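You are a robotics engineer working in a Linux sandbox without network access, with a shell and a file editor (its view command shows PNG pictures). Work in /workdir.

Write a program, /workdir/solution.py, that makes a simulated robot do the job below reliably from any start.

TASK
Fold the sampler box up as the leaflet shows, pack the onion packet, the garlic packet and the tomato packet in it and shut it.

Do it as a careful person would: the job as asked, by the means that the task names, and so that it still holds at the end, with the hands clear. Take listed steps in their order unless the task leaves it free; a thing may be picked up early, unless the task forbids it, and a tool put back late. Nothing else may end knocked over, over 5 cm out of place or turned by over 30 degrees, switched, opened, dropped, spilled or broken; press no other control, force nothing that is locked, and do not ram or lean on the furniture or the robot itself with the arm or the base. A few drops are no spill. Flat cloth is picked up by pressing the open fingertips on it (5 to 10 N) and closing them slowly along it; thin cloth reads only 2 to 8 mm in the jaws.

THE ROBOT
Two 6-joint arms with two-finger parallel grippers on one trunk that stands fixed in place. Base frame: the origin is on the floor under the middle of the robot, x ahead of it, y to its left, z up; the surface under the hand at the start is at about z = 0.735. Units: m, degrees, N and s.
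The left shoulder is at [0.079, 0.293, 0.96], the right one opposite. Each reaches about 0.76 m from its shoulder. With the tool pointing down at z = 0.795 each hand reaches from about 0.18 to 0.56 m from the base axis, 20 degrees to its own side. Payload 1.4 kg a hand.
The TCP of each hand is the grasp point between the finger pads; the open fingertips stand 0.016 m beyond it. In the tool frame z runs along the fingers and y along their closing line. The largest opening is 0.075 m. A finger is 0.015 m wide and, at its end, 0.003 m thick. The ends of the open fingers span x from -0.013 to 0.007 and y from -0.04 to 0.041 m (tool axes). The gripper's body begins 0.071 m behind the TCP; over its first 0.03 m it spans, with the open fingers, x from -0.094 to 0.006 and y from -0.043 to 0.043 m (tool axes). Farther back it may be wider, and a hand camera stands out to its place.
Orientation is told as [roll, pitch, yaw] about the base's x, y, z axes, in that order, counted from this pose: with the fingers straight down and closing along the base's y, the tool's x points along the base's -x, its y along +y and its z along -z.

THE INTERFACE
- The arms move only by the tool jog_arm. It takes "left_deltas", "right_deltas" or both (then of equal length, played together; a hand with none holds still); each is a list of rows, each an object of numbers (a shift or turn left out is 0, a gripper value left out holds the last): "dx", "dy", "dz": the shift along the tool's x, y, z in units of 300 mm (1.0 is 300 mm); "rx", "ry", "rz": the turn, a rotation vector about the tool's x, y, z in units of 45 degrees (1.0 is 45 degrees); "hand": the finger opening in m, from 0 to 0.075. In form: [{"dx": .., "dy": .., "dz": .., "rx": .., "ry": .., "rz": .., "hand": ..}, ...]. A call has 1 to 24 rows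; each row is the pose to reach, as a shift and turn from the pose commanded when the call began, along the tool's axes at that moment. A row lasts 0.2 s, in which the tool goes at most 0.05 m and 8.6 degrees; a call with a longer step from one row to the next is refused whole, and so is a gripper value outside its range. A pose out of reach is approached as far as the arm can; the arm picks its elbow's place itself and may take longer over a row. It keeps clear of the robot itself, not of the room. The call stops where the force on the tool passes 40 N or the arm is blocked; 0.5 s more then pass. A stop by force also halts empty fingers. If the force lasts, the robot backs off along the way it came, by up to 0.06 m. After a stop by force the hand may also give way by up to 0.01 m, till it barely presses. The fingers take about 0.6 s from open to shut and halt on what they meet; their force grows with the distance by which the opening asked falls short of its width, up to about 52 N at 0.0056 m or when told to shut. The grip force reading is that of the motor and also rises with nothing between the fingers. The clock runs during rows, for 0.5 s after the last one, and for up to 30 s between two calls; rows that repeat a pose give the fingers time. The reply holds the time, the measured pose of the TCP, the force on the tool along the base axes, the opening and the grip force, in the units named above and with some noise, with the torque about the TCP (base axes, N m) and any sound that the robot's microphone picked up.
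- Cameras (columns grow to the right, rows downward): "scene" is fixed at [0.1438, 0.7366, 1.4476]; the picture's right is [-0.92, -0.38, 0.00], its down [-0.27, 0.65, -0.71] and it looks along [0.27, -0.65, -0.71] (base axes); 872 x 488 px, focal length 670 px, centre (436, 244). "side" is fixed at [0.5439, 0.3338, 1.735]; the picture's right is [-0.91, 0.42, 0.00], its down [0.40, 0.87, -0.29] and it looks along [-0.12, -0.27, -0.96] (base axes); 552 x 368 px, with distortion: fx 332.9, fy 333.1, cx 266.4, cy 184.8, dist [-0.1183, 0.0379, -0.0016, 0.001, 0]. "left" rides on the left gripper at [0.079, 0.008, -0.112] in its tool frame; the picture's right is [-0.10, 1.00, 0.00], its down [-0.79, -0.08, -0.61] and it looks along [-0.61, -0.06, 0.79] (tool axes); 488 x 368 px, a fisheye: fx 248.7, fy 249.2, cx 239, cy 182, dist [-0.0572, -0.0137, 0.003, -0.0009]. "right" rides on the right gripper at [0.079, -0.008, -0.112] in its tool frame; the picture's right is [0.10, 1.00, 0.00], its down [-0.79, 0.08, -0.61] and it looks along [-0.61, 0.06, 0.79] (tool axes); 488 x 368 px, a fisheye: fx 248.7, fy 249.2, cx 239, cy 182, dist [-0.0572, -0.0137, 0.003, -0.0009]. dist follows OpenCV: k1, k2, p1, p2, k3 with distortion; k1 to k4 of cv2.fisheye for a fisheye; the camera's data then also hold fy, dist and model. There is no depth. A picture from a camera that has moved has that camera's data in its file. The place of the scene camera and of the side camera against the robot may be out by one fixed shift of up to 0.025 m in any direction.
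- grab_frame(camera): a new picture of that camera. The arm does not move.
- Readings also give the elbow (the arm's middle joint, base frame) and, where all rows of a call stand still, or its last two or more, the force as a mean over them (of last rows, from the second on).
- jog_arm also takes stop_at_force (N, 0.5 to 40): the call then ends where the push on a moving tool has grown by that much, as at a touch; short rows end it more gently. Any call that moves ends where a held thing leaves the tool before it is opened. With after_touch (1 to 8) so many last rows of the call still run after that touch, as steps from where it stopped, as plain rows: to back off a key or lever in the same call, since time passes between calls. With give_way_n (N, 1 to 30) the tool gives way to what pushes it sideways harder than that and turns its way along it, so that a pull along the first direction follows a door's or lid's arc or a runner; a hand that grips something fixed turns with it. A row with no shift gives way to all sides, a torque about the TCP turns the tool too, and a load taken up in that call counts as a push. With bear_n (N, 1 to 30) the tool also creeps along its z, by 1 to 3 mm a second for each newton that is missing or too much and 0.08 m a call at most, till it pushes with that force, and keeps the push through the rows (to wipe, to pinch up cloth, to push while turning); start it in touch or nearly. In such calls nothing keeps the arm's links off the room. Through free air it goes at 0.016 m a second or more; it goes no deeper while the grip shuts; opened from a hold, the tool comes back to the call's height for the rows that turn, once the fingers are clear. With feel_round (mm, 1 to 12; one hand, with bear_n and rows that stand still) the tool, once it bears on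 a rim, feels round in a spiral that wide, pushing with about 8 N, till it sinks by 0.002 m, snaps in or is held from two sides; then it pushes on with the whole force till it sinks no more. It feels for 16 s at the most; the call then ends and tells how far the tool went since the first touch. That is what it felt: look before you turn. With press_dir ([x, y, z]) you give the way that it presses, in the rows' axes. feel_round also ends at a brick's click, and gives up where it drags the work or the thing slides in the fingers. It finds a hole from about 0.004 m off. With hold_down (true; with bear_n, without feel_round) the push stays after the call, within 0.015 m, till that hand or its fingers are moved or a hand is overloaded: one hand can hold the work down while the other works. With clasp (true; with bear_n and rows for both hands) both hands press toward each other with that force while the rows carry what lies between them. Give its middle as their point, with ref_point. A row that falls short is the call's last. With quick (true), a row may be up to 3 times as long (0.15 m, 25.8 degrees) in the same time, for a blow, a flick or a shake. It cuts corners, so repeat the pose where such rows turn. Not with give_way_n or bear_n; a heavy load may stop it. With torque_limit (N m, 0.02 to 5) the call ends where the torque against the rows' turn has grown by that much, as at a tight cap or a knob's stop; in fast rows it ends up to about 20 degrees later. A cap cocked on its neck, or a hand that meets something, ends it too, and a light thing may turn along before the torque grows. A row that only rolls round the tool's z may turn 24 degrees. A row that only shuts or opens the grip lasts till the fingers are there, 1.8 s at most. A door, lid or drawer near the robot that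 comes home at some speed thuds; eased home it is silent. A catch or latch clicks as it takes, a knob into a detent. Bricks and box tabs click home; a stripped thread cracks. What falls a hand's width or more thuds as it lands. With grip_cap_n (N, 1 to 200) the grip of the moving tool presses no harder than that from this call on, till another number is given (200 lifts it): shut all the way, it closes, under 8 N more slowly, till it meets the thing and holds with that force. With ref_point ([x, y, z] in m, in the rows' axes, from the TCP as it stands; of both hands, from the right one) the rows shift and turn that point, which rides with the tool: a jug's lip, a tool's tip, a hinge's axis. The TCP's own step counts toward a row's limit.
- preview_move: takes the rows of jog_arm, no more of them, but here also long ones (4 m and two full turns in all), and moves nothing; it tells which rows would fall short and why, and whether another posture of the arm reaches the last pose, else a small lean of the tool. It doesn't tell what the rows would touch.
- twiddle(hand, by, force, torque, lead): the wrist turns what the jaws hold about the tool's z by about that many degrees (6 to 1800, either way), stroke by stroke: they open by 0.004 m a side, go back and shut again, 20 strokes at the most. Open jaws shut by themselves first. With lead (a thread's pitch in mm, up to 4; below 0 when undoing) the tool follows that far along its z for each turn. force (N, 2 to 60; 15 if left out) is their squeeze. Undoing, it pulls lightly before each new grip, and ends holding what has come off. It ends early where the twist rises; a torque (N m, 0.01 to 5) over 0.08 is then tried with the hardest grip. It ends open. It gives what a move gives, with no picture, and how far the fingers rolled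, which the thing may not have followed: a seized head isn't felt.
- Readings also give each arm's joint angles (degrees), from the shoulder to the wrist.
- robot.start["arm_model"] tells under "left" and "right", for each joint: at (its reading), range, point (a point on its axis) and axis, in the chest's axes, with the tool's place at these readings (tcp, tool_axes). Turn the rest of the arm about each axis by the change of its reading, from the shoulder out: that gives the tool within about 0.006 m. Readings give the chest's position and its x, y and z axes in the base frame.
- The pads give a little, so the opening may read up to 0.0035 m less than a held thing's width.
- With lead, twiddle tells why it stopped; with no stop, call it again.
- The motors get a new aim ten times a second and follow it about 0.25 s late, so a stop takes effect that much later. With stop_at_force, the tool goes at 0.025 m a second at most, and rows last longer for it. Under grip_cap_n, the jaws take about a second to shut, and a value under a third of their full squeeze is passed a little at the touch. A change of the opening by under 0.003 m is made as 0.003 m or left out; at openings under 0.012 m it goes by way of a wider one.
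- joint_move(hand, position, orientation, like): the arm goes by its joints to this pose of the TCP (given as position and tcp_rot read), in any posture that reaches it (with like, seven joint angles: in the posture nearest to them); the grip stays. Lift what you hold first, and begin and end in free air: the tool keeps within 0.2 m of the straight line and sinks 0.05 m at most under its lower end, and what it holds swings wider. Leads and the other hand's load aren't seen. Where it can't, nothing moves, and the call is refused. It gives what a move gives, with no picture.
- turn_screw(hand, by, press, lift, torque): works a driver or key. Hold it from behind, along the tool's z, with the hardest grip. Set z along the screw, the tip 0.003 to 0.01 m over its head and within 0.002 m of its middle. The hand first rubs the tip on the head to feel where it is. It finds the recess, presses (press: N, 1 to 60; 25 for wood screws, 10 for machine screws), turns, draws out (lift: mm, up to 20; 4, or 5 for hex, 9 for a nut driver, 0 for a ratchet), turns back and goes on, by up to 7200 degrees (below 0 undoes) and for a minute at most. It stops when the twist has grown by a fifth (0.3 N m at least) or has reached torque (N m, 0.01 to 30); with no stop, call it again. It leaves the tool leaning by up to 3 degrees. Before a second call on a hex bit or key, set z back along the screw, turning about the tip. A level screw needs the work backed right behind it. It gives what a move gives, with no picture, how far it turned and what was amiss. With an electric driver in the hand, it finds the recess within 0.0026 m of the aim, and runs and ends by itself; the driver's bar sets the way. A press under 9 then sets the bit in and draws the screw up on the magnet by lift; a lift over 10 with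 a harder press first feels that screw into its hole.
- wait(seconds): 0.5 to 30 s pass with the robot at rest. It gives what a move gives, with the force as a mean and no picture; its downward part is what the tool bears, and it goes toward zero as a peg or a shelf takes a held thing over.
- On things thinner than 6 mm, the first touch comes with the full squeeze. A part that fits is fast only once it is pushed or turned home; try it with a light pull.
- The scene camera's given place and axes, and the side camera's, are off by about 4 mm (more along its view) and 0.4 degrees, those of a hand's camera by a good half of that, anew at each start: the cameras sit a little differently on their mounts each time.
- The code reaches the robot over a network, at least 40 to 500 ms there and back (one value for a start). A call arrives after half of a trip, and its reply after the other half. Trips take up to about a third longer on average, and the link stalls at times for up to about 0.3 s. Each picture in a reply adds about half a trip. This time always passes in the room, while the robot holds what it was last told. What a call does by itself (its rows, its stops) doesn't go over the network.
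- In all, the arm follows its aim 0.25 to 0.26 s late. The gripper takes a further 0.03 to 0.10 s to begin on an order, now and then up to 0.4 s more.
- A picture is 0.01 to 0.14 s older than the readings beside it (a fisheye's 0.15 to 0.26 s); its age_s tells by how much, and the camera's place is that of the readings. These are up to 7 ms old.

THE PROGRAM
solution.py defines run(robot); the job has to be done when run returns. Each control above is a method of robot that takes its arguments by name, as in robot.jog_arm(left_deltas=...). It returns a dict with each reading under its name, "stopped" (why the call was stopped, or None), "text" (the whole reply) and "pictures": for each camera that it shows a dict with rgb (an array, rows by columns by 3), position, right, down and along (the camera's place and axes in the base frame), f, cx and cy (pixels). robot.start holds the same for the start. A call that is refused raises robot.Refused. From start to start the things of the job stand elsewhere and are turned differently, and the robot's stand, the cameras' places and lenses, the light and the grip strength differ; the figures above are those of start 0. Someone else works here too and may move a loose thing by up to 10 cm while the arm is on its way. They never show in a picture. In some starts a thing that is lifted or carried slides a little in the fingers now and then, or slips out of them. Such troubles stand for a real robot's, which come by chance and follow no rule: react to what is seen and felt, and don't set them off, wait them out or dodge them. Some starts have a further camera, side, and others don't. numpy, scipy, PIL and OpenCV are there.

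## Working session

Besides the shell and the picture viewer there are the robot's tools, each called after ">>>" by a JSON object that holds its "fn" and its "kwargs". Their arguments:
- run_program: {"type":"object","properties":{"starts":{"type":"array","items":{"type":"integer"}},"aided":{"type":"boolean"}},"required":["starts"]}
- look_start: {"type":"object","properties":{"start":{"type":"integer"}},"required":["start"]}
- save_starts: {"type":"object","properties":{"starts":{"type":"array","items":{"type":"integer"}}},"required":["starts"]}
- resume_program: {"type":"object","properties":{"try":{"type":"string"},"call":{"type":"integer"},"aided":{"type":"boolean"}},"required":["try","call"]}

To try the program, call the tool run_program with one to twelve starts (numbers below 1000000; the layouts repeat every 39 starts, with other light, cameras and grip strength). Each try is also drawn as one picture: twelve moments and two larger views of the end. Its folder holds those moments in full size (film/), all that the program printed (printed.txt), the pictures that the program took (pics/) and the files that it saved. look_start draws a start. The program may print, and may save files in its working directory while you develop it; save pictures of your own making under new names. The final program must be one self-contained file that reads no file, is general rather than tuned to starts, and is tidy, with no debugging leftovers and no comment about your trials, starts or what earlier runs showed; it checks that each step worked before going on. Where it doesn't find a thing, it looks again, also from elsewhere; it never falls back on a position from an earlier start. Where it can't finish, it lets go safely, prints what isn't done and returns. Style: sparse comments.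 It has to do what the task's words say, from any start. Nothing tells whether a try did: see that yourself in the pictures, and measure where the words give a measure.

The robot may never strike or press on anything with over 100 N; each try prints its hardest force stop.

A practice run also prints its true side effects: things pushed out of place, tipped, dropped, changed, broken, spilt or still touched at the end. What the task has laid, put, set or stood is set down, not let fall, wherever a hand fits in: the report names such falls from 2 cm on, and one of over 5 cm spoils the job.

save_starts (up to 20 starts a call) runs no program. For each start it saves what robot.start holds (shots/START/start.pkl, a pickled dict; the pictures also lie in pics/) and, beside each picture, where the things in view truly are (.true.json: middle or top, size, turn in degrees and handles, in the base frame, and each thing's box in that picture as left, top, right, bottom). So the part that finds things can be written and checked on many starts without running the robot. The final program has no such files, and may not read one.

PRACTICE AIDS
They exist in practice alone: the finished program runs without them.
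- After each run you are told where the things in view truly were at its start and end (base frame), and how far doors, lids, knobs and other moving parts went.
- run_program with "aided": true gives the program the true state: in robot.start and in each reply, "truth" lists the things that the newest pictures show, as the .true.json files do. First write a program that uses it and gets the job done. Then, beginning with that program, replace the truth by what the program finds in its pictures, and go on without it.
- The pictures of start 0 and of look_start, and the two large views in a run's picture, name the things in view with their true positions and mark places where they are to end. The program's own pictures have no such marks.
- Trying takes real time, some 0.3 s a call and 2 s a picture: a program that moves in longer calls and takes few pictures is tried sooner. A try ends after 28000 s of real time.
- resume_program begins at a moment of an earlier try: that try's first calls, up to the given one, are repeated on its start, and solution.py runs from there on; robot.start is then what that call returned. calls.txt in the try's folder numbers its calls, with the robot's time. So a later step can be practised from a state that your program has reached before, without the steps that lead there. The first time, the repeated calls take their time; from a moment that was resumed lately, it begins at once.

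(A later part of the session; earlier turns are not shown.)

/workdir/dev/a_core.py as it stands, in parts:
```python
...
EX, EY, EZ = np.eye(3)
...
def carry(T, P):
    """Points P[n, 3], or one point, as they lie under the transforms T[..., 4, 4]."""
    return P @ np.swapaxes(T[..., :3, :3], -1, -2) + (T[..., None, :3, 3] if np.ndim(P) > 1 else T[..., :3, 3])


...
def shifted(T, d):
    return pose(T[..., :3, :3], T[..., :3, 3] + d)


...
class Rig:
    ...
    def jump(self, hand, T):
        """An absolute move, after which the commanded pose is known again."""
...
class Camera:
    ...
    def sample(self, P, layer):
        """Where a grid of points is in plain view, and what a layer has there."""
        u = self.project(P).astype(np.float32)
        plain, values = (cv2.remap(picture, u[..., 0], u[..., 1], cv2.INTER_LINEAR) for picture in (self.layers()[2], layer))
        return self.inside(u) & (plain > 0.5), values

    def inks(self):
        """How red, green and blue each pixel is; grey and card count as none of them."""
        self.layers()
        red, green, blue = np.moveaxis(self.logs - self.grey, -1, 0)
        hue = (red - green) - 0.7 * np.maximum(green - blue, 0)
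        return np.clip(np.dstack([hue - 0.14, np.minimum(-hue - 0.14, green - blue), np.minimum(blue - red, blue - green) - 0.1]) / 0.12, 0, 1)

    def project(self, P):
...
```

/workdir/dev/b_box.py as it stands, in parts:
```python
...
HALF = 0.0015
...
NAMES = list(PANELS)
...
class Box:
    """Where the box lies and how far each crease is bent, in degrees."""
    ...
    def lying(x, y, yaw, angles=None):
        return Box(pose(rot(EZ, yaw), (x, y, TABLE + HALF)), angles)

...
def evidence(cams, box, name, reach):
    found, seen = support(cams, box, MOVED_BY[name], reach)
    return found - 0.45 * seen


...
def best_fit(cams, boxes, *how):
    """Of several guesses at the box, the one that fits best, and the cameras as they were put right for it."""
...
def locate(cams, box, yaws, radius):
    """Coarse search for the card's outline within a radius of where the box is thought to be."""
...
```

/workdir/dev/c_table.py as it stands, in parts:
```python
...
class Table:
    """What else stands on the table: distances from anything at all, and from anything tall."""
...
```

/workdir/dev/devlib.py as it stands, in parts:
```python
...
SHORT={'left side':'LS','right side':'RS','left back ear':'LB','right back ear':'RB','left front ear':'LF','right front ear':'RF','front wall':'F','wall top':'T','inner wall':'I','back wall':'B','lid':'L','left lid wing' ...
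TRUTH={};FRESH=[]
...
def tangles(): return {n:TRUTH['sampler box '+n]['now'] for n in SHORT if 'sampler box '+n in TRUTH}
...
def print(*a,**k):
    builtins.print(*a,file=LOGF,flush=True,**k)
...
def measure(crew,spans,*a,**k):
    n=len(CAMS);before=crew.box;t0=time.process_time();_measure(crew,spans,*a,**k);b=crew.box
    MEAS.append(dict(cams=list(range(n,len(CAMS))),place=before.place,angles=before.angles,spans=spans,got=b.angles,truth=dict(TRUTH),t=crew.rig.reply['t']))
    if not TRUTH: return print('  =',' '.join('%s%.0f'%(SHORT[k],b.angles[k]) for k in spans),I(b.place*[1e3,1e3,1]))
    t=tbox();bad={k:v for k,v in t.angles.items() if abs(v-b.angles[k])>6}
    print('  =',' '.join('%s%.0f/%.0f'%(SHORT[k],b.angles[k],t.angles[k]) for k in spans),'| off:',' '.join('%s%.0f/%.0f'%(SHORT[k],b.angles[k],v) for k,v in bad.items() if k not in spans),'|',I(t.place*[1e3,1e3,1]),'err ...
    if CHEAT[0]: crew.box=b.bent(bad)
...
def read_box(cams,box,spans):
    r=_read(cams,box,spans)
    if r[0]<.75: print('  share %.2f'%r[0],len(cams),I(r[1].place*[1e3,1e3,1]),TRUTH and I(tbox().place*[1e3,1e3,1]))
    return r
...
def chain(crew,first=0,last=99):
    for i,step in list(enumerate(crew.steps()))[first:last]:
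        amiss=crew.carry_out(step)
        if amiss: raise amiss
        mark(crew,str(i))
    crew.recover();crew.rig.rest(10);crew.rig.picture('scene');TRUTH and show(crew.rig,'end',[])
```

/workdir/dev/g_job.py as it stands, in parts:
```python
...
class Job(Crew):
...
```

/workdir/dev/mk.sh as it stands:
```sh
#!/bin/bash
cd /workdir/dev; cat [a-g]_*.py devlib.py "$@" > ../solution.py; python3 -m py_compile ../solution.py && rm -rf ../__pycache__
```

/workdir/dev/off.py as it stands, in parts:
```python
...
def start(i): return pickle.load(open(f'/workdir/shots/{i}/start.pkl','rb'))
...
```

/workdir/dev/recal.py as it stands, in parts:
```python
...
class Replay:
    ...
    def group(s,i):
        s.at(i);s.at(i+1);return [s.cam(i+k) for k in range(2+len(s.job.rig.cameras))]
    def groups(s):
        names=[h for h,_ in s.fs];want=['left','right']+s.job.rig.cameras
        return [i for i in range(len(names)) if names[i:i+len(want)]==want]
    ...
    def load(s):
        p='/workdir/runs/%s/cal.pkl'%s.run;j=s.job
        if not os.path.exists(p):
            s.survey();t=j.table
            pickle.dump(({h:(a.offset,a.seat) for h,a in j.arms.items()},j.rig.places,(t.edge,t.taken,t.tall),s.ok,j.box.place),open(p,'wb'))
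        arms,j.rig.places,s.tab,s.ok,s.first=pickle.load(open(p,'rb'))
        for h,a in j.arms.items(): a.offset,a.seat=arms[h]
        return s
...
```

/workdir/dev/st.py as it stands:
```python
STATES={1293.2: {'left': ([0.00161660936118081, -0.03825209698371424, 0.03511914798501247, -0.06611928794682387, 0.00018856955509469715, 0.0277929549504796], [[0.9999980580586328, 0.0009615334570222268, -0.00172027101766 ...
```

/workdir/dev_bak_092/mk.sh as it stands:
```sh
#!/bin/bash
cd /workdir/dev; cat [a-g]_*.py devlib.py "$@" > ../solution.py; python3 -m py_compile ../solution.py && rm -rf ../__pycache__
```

View /workdir/pics/r.png

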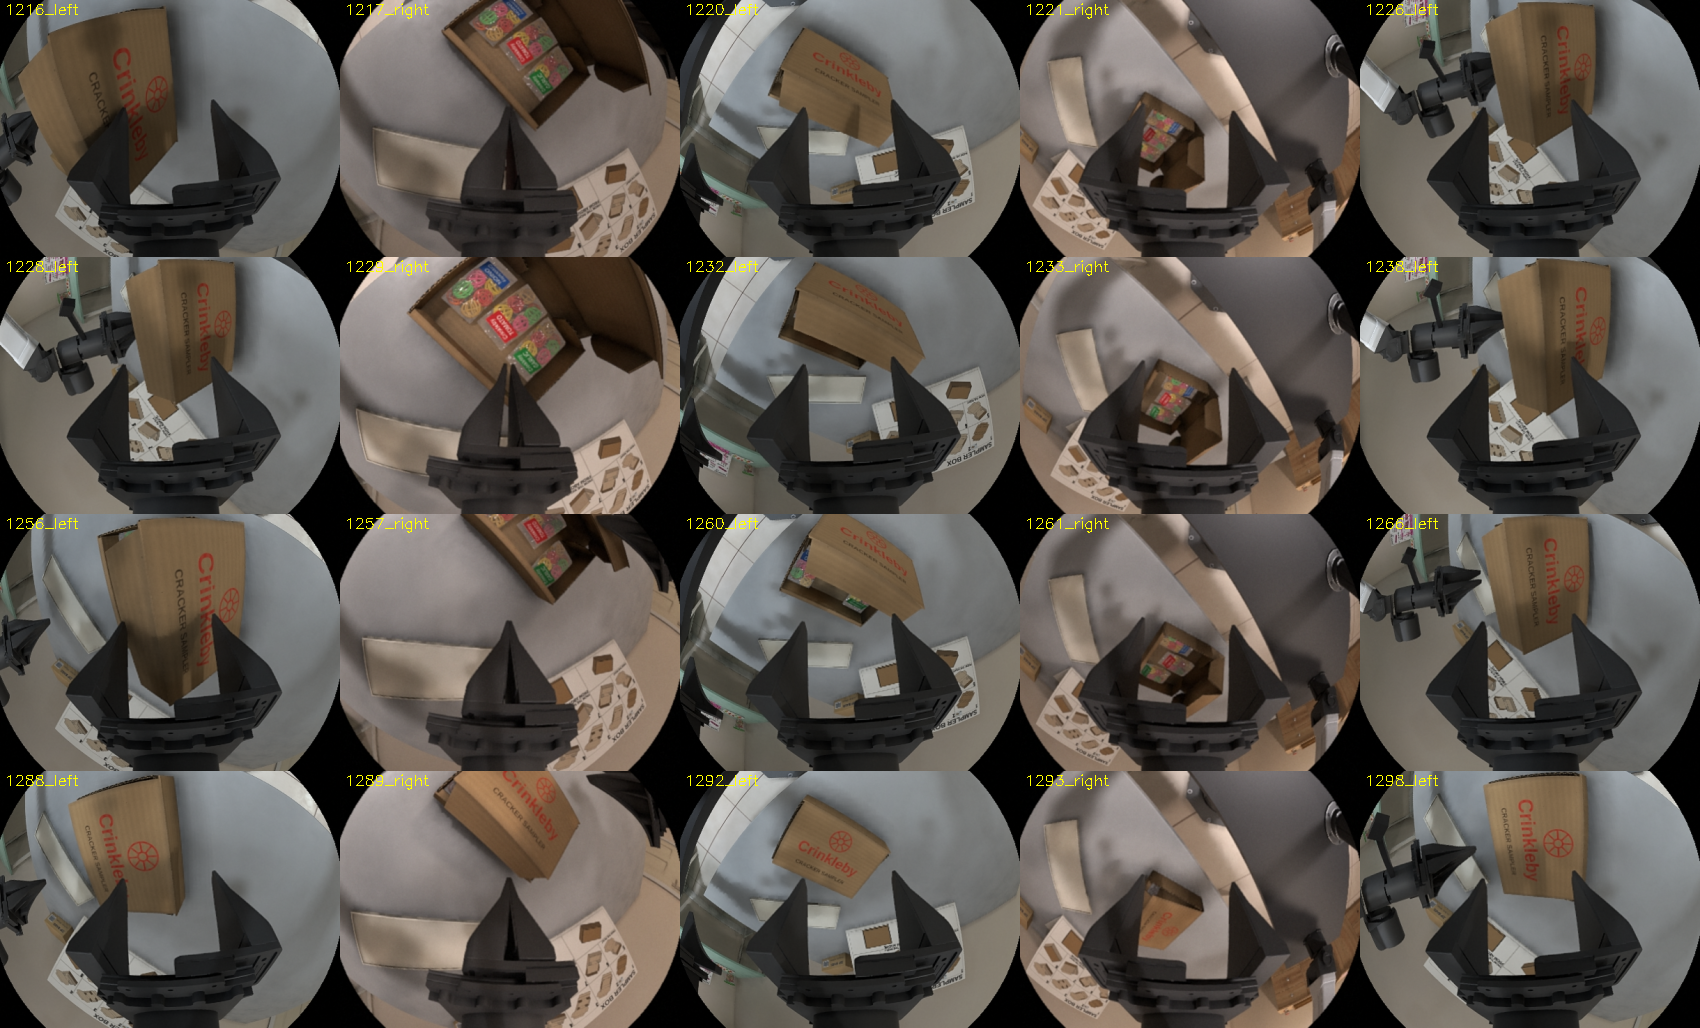

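```bash
cd /workdir/runs; sed -n 1148,1165p 098_start30327/calls.txt | awk '{printf "%s %s %s | ", $1,$2,substr($4,1,4)}'; echo; ls 097_start217/pics | grep png | sort -n | awk -F_ '$1>1598 && $1<1675' | tr '\n' ' '; sed -n 1568,1645p 097_start217/calls.txt | awk '{printf "%s %s | ", $1,substr($4,1,4)}'
cd /workdir/dev; cat > thaw2.py <<'EOF'
# states for resuming tries of a final build, keyed by the left arm's model reading
from recal import *
import zlib
out={}
for run in sys.argv[1:]:
    r=Replay(run).load();j=r.job;edge,taken,tall=r.tab
    d={h:(a.offset.tolist(),a.seat.tolist()) for h,a in j.arms.items()}
    d.update(places={k:v.tolist() for k,v in j.rig.places.items()},edge=float(edge),tall=(260-tall.sum(0)).tolist(),low=zlib.compress(np.packbits(taken&~tall).tobytes()),scene=list(j.rig.robot.start['pictures']['scene']['position']),run=run)
    out[run]=d
open('/workdir/dev/st.py','w').write('STATES=%r\n'%out)
EOF
python3 thaw2.py 098_start30327 098_start8231 097_start217
cat >> devlib.py <<'EOF'
def resume2(robot):
    p=np.array(robot.grab_frame(camera='scene')['pictures']['scene']['position']);d=min(STATES.values(),key=lambda d:np.abs(p-d['scene']).max());print(d['run'])
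    crew=Job(robot);crew.rig.reply=robot.start;crew.rig.cameras=list(d['places'])
    for h,arm in crew.arms.items(): arm.offset,arm.seat=np.array(d[h][0]),np.array(d[h][1])
    crew.rig.places={k:np.array(v) for k,v in d['places'].items()};crew.rig.clicks=1
    tall=np.arange(260)[:,None]>=np.array(d['tall'])[None];crew.table=Table(d['edge'],np.unpackbits(np.frombuffer(zlib.decompress(d['low']),np.uint8)).reshape(260,400)>0,tall)
    for h,arm in crew.arms.items(): crew.rig.jump(h,shifted(arm.tool,.01*EZ))
    for c in ('left','right',*crew.rig.cameras):
        TRUTH.update({t['name']:t for t in robot.grab_frame(camera=c).get('truth',[])})
    t=TRUTH.get('sampler box') or TRUTH['sampler box inside'];TRUTH.setdefault('sampler box',dict(t,centre=t.get('centre',t.get('top')),tilt=0))
    crew.box=Box.lying(*TRUTH['sampler box']['centre'][:2],t['yaw'],{**dict.fromkeys(SHORT,90.),**tangles()});crew.before=tangles()
    crew.measure({});return crew
EOF
cat > y1.py <<'EOF'
def main(robot):
    crew=resume2(robot);VERBOSE[0]=2
    chain(crew,8)
EOF
./mk.sh y1.py st.py; python3 - <<'EOF'
import json
print(json.load(open('/workdir/shots/217/pics/000_scene.true.json')).__repr__()[:1500])
EOF
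```

```text
1148 1763.1 grab | 1149 1763.4 grab | 1150 1763.8 prev | 1151 1767.9 jog_ | 1152 1768.1 grab | 1153 1768.3 grab | 1154 1768.6 grab | 1155 1768.9 grab | 1156 1769.7 prev | 1157 1773.3 jog_ | 1158 1773.5 grab | 1159 1775.2 prev | 1160 1779.5 jog_ | 1161 1779.7 grab | 1162 1780.0 grab | 1163 1780.4 prev | 1164 1782.1 jog_ | 1165 1784.0 jog_ | 
1599_left.png 1600_right.png 1603_left.png 1604_right.png 1605_scene.png 1606_side.png 1609_left.png 1612_left.png 1613_scene.png 1631_left.png 1632_right.png 1635_left.png 1636_right.png 1637_scene.png 1638_side.png 1641_left.png 1642_scene.png 1662_left.png 1663_right.png 1666_left.png 1667_right.png 1668_scene.png 1669_side.png 1672_left.png 1673_scene.png 1568 grab | 1569 grab | 1570 grab | 1571 prev | 1572 jog_ | 1573 grab | 1574 prev | 1575 jog_ | 1576 grab | 1577 grab | 1578 prev | 1579 jog_ | 1580 jog_ | 1581 jog_ | 1582 jog_ | 1583 jog_ | 1584 jog_ | 1585 jog_ | 1586 jog_ | 1587 jog_ | 1588 jog_ | 1589 jog_ | 1590 jog_ | 1591 jog_ | 1592 wait | 1593 jog_ | 1594 jog_ | 1595 grab | 1596 grab | 1597 prev | 1598 jog_ | 1599 grab | 1600 grab | 1601 grab | 1602 grab | 1603 prev | 1604 jog_ | 1605 grab | 1606 grab | 1607 prev | 1608 jog_ | 1609 jog_ | 1610 jog_ | 1611 jog_ | 1612 jog_ | 1613 jog_ | 1614 jog_ | 1615 jog_ | 1616 jog_ | 1617 jog_ | 1618 jog_ | 1619 jog_ | 1620 jog_ | 1621 jog_ | 1622 jog_ | 1623 wait | 1624 jog_ | 1625 jog_ | 1626 grab | 1627 grab | 1628 prev | 1629 jog_ | 1630 grab | 1631 grab | 1632 grab | 1633 grab | 1634 prev | 1635 jog_ | 1636 grab | 1637 grab | 1638 prev | 1639 jog_ | 1640 jog_ | 1641 jog_ | 1642 jog_ | 1643 jog_ | 1644 jog_ | 1645 jog_ | {'time_s': 0.0, 'things': [{'name': 'sampler box', 'centre': [0.524, 0.219, 0.736], 'size': [0.193, 0.138, 0.003], 'yaw': -37.0, 'tilt': 0, 'foot_top_z':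 [0.735, 0.738], 'box': [367, 196, 492, 275]}, {'name': 'onion packet', 'centre': [0.43, -0.214, 0.751], 'size': [0.052, 0.088, 0.02], 'yaw': 82.0, 'tilt': 0, 'foot_top_z': [0.741, 0.761], 'box': [287, 395, 358, 439]}, {'name': 'sampler box inside', 'top': [0.525, 0.221, 0.738], 'size': [0.166, 0.101], 'yaw': -37.0}, {'name': 'garlic packet', 'centre': [0.438, -0.126, 0.751], 'size': [0.052, 0.088, 0.02], 'yaw': 85.0, 'tilt': 0, 'foot_top_z': [0.741, 0.761], 'box': [309, 350, 374, 387]}, {'name': 'tomato packet', 'centre': [0.446, -0.039, 0.751], 'size': [0.052, 0.088, 0.02], 'yaw': 88.0, 'tilt': 0, 'foot_top_z': [0.741, 0.761], 'box': [329, 310, 390, 342]}, {'name': 'sampler box left front ear', 'centre': [0.371, 0.215, 0.736], 'handles': [[0.365, 0.191, 0.736]], 'moves': 'turns', 'axis': [-0.8, 0.6, 0.0], 'pivot': [0.388, 0.239, 0.736], 'now': -0.0, 'shut_open': [90.0, 0.0], 'box': [332, 217, 366, 241]}, {'name': 'sampler box wall top', 'centre': [0.453, 0.123, 0.736], 'moves': 'turns', 'axis': [-0.8, 0.6, 0.0], 'pivot': [0.455, 0.126, 0.736], 'now': -0.0, 'shut_open': [90.0, 0.0], 'box': [347, 240, 421, 290]}, {'name': 'sampler box inner wall', 'centre': [0.437, 0.102, 0.736], 'handles': [[0.428, 0.09, 0.736]], 'moves': 'turns', 'axis': [-0.8, 0.6, 0.0], 'pivot': [0.451, 0.121, 0.736], 'now': 0.0, 'shut_open': [90.0, 0.0],
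```

>>> {"fn": "resume_program", "kwargs": {"try": "098_start30327", "call": 1157, "aided": true}}

```text
start 30327: the program ran to its end; ended at 1865 s after 72 calls; force stops 2, the hardest at 40 N; side effects: none; picture: runs/102_start30327/film.png
truly, at the start (base frame, m): sampler box middle [0.38, 0.166, 0.736], turned -109.0 degrees; onion packet middle [0.49, -0.259, 0.751], turned 44.0 degrees; sampler box inside top [0.381, 0.165, 0.738], turned -109.0 degrees; garlic packet middle [0.55, -0.194, 0.751], turned 47.0 degrees; tomato packet middle [0.609, -0.129, 0.751], turned 50.0 degrees; sampler box right side middle [0.34, 0.052, 0.736], turned to 0.0 degrees (shut 90.0, open 0.0); sampler box right front ear middle [0.25, 0.084, 0.736], turned to -0.0 degrees (shut 90.0, open 0.0); sampler box front wall middle [0.292, 0.197, 0.736], turned to -0.0 degrees (shut 90.0, open 0.0); sampler box wall top middle [0.267, 0.206, 0.736], turned to -0.0 degrees (shut 90.0, open 0.0); sampler box right back ear middle [0.427, 0.022, 0.736], turned to 0.0 degrees (shut 90.0, open 0.0); sampler box inner wall middle [0.242, 0.214, 0.736], turned to -0.0 degrees (shut 90.0, open 0.0); sampler box back wall middle [0.467, 0.135, 0.736], turned to -0.0 degrees (shut 90.0, open 0.0); sampler box left side middle [0.42, 0.279, 0.736], turned to 0.0 degrees (shut 90.0, open 0.0); sampler box left front ear middle [0.33, 0.31, 0.736], turned to -0.0 degrees (shut 90.0, open 0.0); sampler box right lid wing middle [0.516, 0.001, 0.736], turned to 0.0 degrees (shut 90.0, open 0.0); sampler box lid middle [0.55, 0.106, 0.736], turned to -0.0 degrees (shut 90.0, open 0.0)
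truly, at the end (base frame, m): sampler box inside top [0.41, 0.03, 0.738], turned 19.0 degrees; sampler box back wall middle [0.388, 0.094, 0.76], turned to 87.6 degrees (shut 90.0, open 0.0); sampler box lid middle [0.408, 0.035, 0.78], turned to 95.4 degrees (shut 90.0, open 0.0); packet tray middle [0.55, -0.194, 0.74], turned -43.0 degrees; sampler box wall top middle [0.432, -0.035, 0.784], turned to 90.2 degrees (shut 90.0, open 0.0); sampler box front wall middle [0.433, -0.038, 0.76], turned to 89.4 degrees (shut 90.0, open 0.0); sampler box left lid wing middle [0.323, 0.004, 0.762], turned to 94.9 degrees (shut 90.0, open 0.0); sampler box left side middle [0.319, -0.003, 0.76], turned to 89.7 degrees (shut 90.0, open 0.0); sampler box inner wall middle [0.431, -0.031, 0.76], turned to 88.9 degrees (shut 90.0, open 0.0); sampler box right side middle [0.502, 0.059, 0.76], turned to 89.7 degrees (shut 90.0, open 0.0)
truly, parts that move: sampler box right side turns from 90 (shut) to 0 (open) degrees: 0 at the start, 0 to 139.2 on the way, 89.7 at the end; sampler box right front ear turns from 90 (shut) to 0 (open) degrees: -0 at the start, -6.7 to 123.6 on the way, 89.6 at the end; sampler box front wall turns from 90 (shut) to 0 (open) degrees: -0 at the start, -4.5 to 94.2 on the way, 89.4 at the end; sampler box wall top turns from 90 (shut) to 0 (open) degrees: -0 at the start, -0.1 to 115.3 on the way, 90.2 at the end; sampler box right back ear turns from 90 (shut) to 0 (open) degrees: 0 at the start, -6.7 to 159.3 on the way, 89.5 at the end; sampler box inner wall turns from 90 (shut) to 0 (open) degrees: -0 at the start, -7.1 to 109.9 on the way, 88.9 at the end; sampler box back wall turns from 90 (shut) to 0 (open) degrees: -0 at the start, -2.3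 to 90.5 on the way, 87.6 at the end; sampler box left side turns from 90 (shut) to 0 (open) degrees: 0 at the start, 0 to 139 on the way, 89.7 at the end
```

```bash
cd /workdir/runs/102_start30327; cat log.txt | cut -c1-220; ls pics | grep png | sort -n | tr '\n' ' '
```

```text
098_start30327
  =  | off: RS90/0 RF90/0 RW90/98 | 410,26,19 err 14,-1,0 tilt 0 cpu 0.7
> lid left z 0,-34,-94 x -100,0,0 hold 3,-79,31 err 15,0,0 t 1788.0 cpu 0.3
   jaw 75.0/75.0 g0 e 1,0,-1 F 1,0,3 x 0 lag 6 
   jaw 75.0/75.0 g0 e 0,-4,6 F 1,0,5 x 0 lag 16 RB90 B90 L44
   jaw 75.0/75.0 g0 e -1,-3,2 F -5,5,4 x 1 lag 16 RB90 B90 L59
   jaw 66.4/66.0 g0 e 0,-1,-1 F -2,2,0 x 0,0 lag 3 RB90 B90 L60 aid e 0,2,-4 box -13,4,0 0
   jaw 66.4/66.0 g1 e 0,-2,-2 F 0,4,0 x 0,0 lag 16 B90 L64 P101 aid e 2,2,5 box -13,8,0 0
   jaw 64.1/64.0 g2 e 1,1,-1 F -4,9,8 x 0,-2 lag 17 B89 L78 P108 aid e 3,4,5 box -12,6,0 0
   jaw 75.0/75.0 g0 e 1,3,-5 F -3,4,8 x 0,0 lag 39 B88 L95 P84 aid e -1,3,-1 box -13,7,0 0
   jaw 75.0/75.0 g0 e -1,0,-2 F 4,-4,-2 x 0,0 lag 7 B88 L95 P84 aid e 0,2,0 box -13,7,0 0
  = B93/88 L84/95 P79/84 | off: RF90/0 RW90/97 | 410,28,19 err 13,-2,0 tilt 0 cpu 8.4
mark 8 t 1834.2
  = LW85/95 RW85/97 | off: RF90/0 L84/95 | 410,28,19 err 17,-2,0 tilt 0 cpu 2.5
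mark 9 t 1846.8
! None LS90 RS90 LB90? RB90? LF90? F89 T90 I89 B88 L95 LW95? RW97? P84? t 1846.8
end LS90 RS90 LB90? RB90? LF90? F89 T90 I89 B88 L95 LW95? RW97? P84 | 410,28,736,19,0
1226_scene.png 1229_left.png 1230_right.png 1231_scene.png 1232_side.png 1233_left.png 1234_right.png 1237_left.png 1238_right.png 1239_scene.png 1240_side.png 1243_left.png 1244_scene.png 1249_right.png 1250_scene.png 1253_right.png 1254_scene.png 1257_right.png 1258_scene.png 1260_right.png 1261_scene.png 1263_right.png 1264_scene.png 1268_right.png 1269_scene.png 1272_right.png 1273_scene.png 1275_right.png 1276_scene.png 1278_left.png 1279_right.png 1282_left.png 1283_right.png 1284_scene.png 1285_side.png 1286_left.png 1287_right.png 1290_left.png 1291_right.png 1292_scene.png 1293_side.png 1297_scene.png 
```

```bash
cd /workdir/dev; cat > ds.py <<'EOF'
# data set of end views: (run, group index, label, place)
from recal import *
BASE={**dict.fromkeys(NAMES[1:],90.)}
H={'shut':{'back wall':87.5,'lid':95,'lid flap':84},'in':{'back wall':86.6,'lid':85.5,'lid flap':91},'out':{'back wall':86.6,'lid':85.5,'lid flap':51}}
def build():
    out=[]
    for d in sorted(glob.glob('/workdir/runs/09[378]_start*')):
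        run=d.split('/')[-1];n=run.split('start')[1];r=Replay(run).load();G=r.groups()
        k=1 if run<'094' else 2
        label={'8231':'in','30327':'out'}.get(n,'shut')
        items=[(g,label) for g in G[-(5 if n=='30327' else k):]]+([(G[-3],'?')] if n=='217' else [])
        for g,lab in items:
            cams=r.group(g);box=locate(cams,Box.lying(.38,.07,0,{**BASE,**H['shut']}),range(-90,90,4),.16)
            if n in('223','202'): box=Box.lying(*(box.place+[0,0,180]),box.angles)
            c=[]
            for flip in (0,180):
                sh,b=read_box(cams,Box.lying(*(box.place+[0,0,flip]),box.angles),{})
                ink=0
                for cam in cams[:2]:
                    P=carry(b.frames['lid'],np.mgrid[-.07:.07:.002,.125:.235:.002,0:1].transpose(1,2,3,0)[:,:,0]);v,x=cam.sample(P,cam.inks()[...,0].astype(np.float32));ink+=(v*x).sum(0)
                c.append((sh,b,(ink*np.arange(len(ink))).sum()/(ink.sum()+1e-9)))
            out.append((run,g,lab,[x[1].place for x in c]));print(run,g,lab,np.round(c[0][1].place*[1e3,1e3,1]),'%.2f %.2f %.1f'%(c[0][0],c[1][0],c[0][2]),flush=True)
    pickle.dump(out,open('ds.pkl','wb'))
if __name__=='__main__': build()
EOF
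time python3 ds.py 2>&1 | awk '{printf "%s ; ", $0} NR%2==0{print ""}'
```

```text
093_start118 741 shut [320.  81.   1.] 0.94 0.92 28.5 ; 093_start120 448 shut [451. -52.  18.] 0.92 0.94 25.5 ; 
093_start121 360 shut [352.  80.  -2.] 0.95 0.93 27.6 ; 093_start123 409 shut [347.  74.  33.] 0.96 0.92 23.7 ; 
093_start124 420 shut [385.  46.  36.] 0.94 0.89 23.6 ; 093_start125 592 shut [314. 119. -15.] 0.93 0.89 27.7 ; 
093_start126 451 shut [347.  79.   1.] 0.90 0.89 28.0 ; 093_start127 342 shut [382.  29.  34.] 0.94 0.89 26.4 ; 
093_start128 447 shut [373. 107. -19.] 0.95 0.92 26.7 ; 093_start129 426 shut [416.  71. -10.] 0.91 0.89 27.1 ; 
093_start131 340 shut [356. 117.  12.] 0.93 0.93 26.1 ; 093_start132 462 shut [355.  71.  -1.] 0.93 0.86 28.0 ; 
097_start190 475 shut [365. 116.  27.] 0.91 0.89 26.8 ; 097_start190 481 shut [367. 113.  27.] 0.94 0.92 27.0 ; 
097_start191 453 shut [281.   3.  -3.] 0.86 0.84 24.5 ; 097_start191 459 shut [283.   0.  -3.] 0.96 0.94 24.6 ; 
097_start192 381 shut [349.  34. -19.] 0.96 0.92 26.2 ; 097_start192 387 shut [352.  32. -19.] 0.91 0.89 26.1 ; 
097_start194 391 shut [349.  81.  -1.] 0.94 0.92 25.8 ; 097_start194 397 shut [351.  80.  -1.] 0.88 0.87 26.0 ; 
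097_start196 572 shut [310.  81.  -3.] 0.90 0.89 28.3 ; 097_start196 578 shut [310.  78.  -3.] 0.93 0.90 29.8 ; 
097_start199 387 shut [381.  76.  -1.] 0.93 0.91 26.1 ; 097_start199 393 shut [380.  75.  -1.] 0.91 0.89 27.1 ; 
097_start202 447 shut [342.  29. 162.] 0.91 0.91 26.3 ; 097_start202 453 shut [340.  30. 162.] 0.92 0.87 24.3 ; 
097_start205 401 shut [348.  98. -16.] 0.96 0.94 26.4 ; 097_start205 407 shut [347.  97. -16.] 0.94 0.93 26.8 ; 
097_start208 410 shut [413. -10.   1.] 0.97 0.94 25.5 ; 097_start208 416 shut [412. -13.   1.] 0.95 0.90 24.5 ; 
097_start213 388 shut [313.  34.  17.] 0.94 0.89 24.8 ; 097_start213 394 shut [319.  33.  17.] 0.89 0.89 26.4 ; 
097_start217 562 shut [479. 125.   7.] 0.96 0.94 26.5 ; 097_start217 568 shut [479. 124.   6.] 0.91 0.90 26.5 ; 
097_start217 554 ? [478. 127.   6.] 0.94 0.90 24.8 ; 097_start223 437 shut [ 451.   24. -163.] 0.96 0.96 25.4 ; 
097_start223 443 shut [ 456.   29. -164.] 0.92 0.90 24.6 ; 098_start11978 493 shut [316. 114. -18.] 0.94 0.93 25.7 ; 
098_start11978 499 shut [316. 112. -17.] 0.90 0.90 26.0 ; 098_start13004 376 shut [316. 113. -15.] 0.93 0.92 26.4 ; 
098_start13004 382 shut [317. 112. -15.] 0.89 0.87 28.3 ; 098_start2242 465 shut [454.  75.   1.] 0.94 0.89 27.2 ; 
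098_start2242 471 shut [452.  75.   1.] 0.95 0.91 27.0 ; 098_start30327 459 out [418.  67.  21.] 0.89 0.88 30.4 ; 
098_start30327 467 out [424.  59.  21.] 0.91 0.89 30.7 ; 098_start30327 475 out [428.  51.  21.] 0.90 0.88 30.0 ; 
098_start30327 483 out [437.  37.  20.] 0.91 0.89 29.0 ; 098_start30327 489 out [437.  36.  20.] 0.84 0.85 27.6 ; 
098_start3457 408 shut [377. 118.  17.] 0.92 0.89 23.9 ; 098_start3457 414 shut [377. 118.  16.] 0.95 0.89 26.0 ; 
098_start351066 453 shut [387. 119.  30.] 0.90 0.89 27.1 ; 098_start351066 459 shut [389. 119.  30.] 0.91 0.87 27.6 ; 
098_start39523 431 shut [336. 107.  20.] 0.93 0.91 25.0 ; 098_start39523 437 shut [338. 107.  20.] 0.93 0.90 27.2 ; 
098_start5070 449 shut [310.  94.  18.] 0.87 0.83 30.2 ; 098_start5070 455 shut [313.  91.  18.] 0.87 0.84 29.4 ; 
098_start585037 470 shut [420. 162.  -1.] 0.94 0.95 27.8 ; 098_start585037 476 shut [420. 160.  -1.] 0.90 0.89 27.4 ; 
098_start780449 424 shut [353.  79.  18.] 0.93 0.91 23.8 ; 098_start780449 430 shut [359.  77.  17.] 0.86 0.80 25.1 ; 
098_start8231 432 in [319. 139. -18.] 0.88 0.86 24.7 ; 098_start8231 438 in [316. 140. -18.] 0.93 0.87 23.6 ; 
098_start97523 485 shut [402. 142. -12.] 0.95 0.95 27.7 ; 098_start97523 491 shut [403. 140. -12.] 0.92 0.91 27.8 ; 
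real	2m28.218s
user	3m8.355s
sys	0m1.255s
```

```bash
cd /workdir/dev; cat > ht.py <<'EOF'
from ds import *
last=None;rows=[]
for run,g,lab,places in pickle.load(open('ds.pkl','rb')):
    if run!=last: r=Replay(run).load();last=run
    cams=r.group(g);ev={}
    for k,a in H.items():
        b,views=best_fit(cams,[Box.lying(*places[0],{**BASE,**a})],(),(16,10,6,4,3,2,2))
        ev[k]=[evidence([v],b,'floor',1.2) for v in views]
    d=np.array(ev['in'])-ev['shut'];e=np.array(ev['out'])-ev['shut']
    rows.append((lab,run,g,d,e))
for lab in ('shut','?','in','out'):
    R=[x for x in rows if x[0]==lab];R.sort(key=lambda x:-max(x[3].sum(),x[4].sum()))
    for x in (R[:8]+R[-2:] if lab=='shut' else R): print(x[0],x[1],x[2],'in %.0f'%x[3].sum(),np.round(x[3]),'out %.0f'%x[4].sum(),np.round(x[4]))
EOF
time python3 ht.py
```

```text
shut 097_start190 475 in 85 [49. -7. 15. 28.] out -114 [ -1. -66. -16. -31.]
shut 098_start97523 485 in 69 [-9. -1. 26. 52.] out -40 [-17.   2. -16.  -9.]
shut 093_start123 409 in 67 [ 42. -16.  21.  19.] out -119 [-13. -41. -36. -30.]
shut 097_start199 387 in 63 [ 3. -6. 32. 34.] out -79 [-35. -18. -22.  -4.]
shut 098_start97523 491 in 53 [ 26. -13.  24.  16.] out -67 [-18. -13. -23. -12.]
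shut 098_start11978 493 in 52 [-7. 11. 23. 26.] out -60 [-23.  11. -29. -20.]
shut 098_start39523 431 in 47 [54. -7.  2. -2.] out -67 [  2. -57.  -9.  -3.]
shut 098_start2242 465 in 47 [  9. -13.  -3.  54.] out -73 [-29. -33. -24.  12.]
shut 097_start208 416 in -79 [-33. -21. -23.  -1.] out -198 [-40. -55. -57. -46.]
shut 097_start202 453 in -95 [-83.  -5. -18.  12.] out -133 [-69. -14. -21. -29.]
? 097_start217 554 in 47 [ 56.  10.  -7. -12.] out -122 [  1. -32. -18. -74.]
in 098_start8231 432 in 50 [29. 16.  6. -1.] out -26 [-23.  17. -18.  -2.]
in 098_start8231 438 in 27 [ 36. -18.   6.   2.] out -66 [-23. -19. -26.   2.]
out 098_start30327 459 in 65 [15.  1. 15. 33.] out 35 [ 8. 12. 18. -4.]
out 098_start30327 475 in 54 [12.  3. -1. 40.] out 17 [ 0.  6. -7. 17.]
out 098_start30327 489 in 52 [30. 27. -7.  1.] out 48 [ -0.  27. -14.  34.]
out 098_start30327 467 in 51 [14.  1. -1. 37.] out 11 [ 2.  5. -6. 11.]
out 098_start30327 483 in 15 [-2. -3. -3. 23.] out -7 [-15.  -4. -12.  23.]
real	0m46.391s
user	1m17.102s
sys	0m0.142s
```

```bash
cd /workdir/dev; cat > pc.py <<'EOF'
from ds import *
GRID=np.stack(np.meshgrid(np.arange(-.08,.08,.001),np.arange(.12,.24,.001),0*np.ones(1),indexing='xy'),-1)[:,:,0]-[0,0,HALF]
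last=None;tiles=[]
for run,g,lab,places in pickle.load(open('ds.pkl','rb')):
    if not any(k in run for k in ('8231','30327','217','190','97523','5070','208')): continue
    if run!=last: r=Replay(run).load();last=run
    cams=r.group(g)
    b,views=best_fit(cams,[Box.lying(*places[0],{**BASE,**H['shut']})],(),(16,10,6,4,3,2,2))
    row=[]
    for v in views:
        P=carry(b.frames['lid'],GRID);u=v.project(P).astype(np.float32);row.append(cv2.remap(v.rgb[...,::-1].copy(),u[...,0],u[...,1],cv2.INTER_LINEAR))
    row=np.hstack(row)[::-1].copy();cv2.putText(row,run[9:]+' '+lab,(2,12),0,.45,(0,255,255),1)
    for k in range(4): cv2.line(row,(160*k+80,0),(160*k+80,120),(255,255,0),1)
    cv2.line(row,(0,60),(640,60),(255,255,0),1)
    tiles.append(row)
if len(tiles)%2: tiles.append(tiles[0]*0)
cv2.imwrite('/workdir/pics/r.png',np.vstack([np.hstack(tiles[i:i+2]) for i in range(0,len(tiles),2)]))
EOF
python3 pc.py
```

```text
(no output)
```

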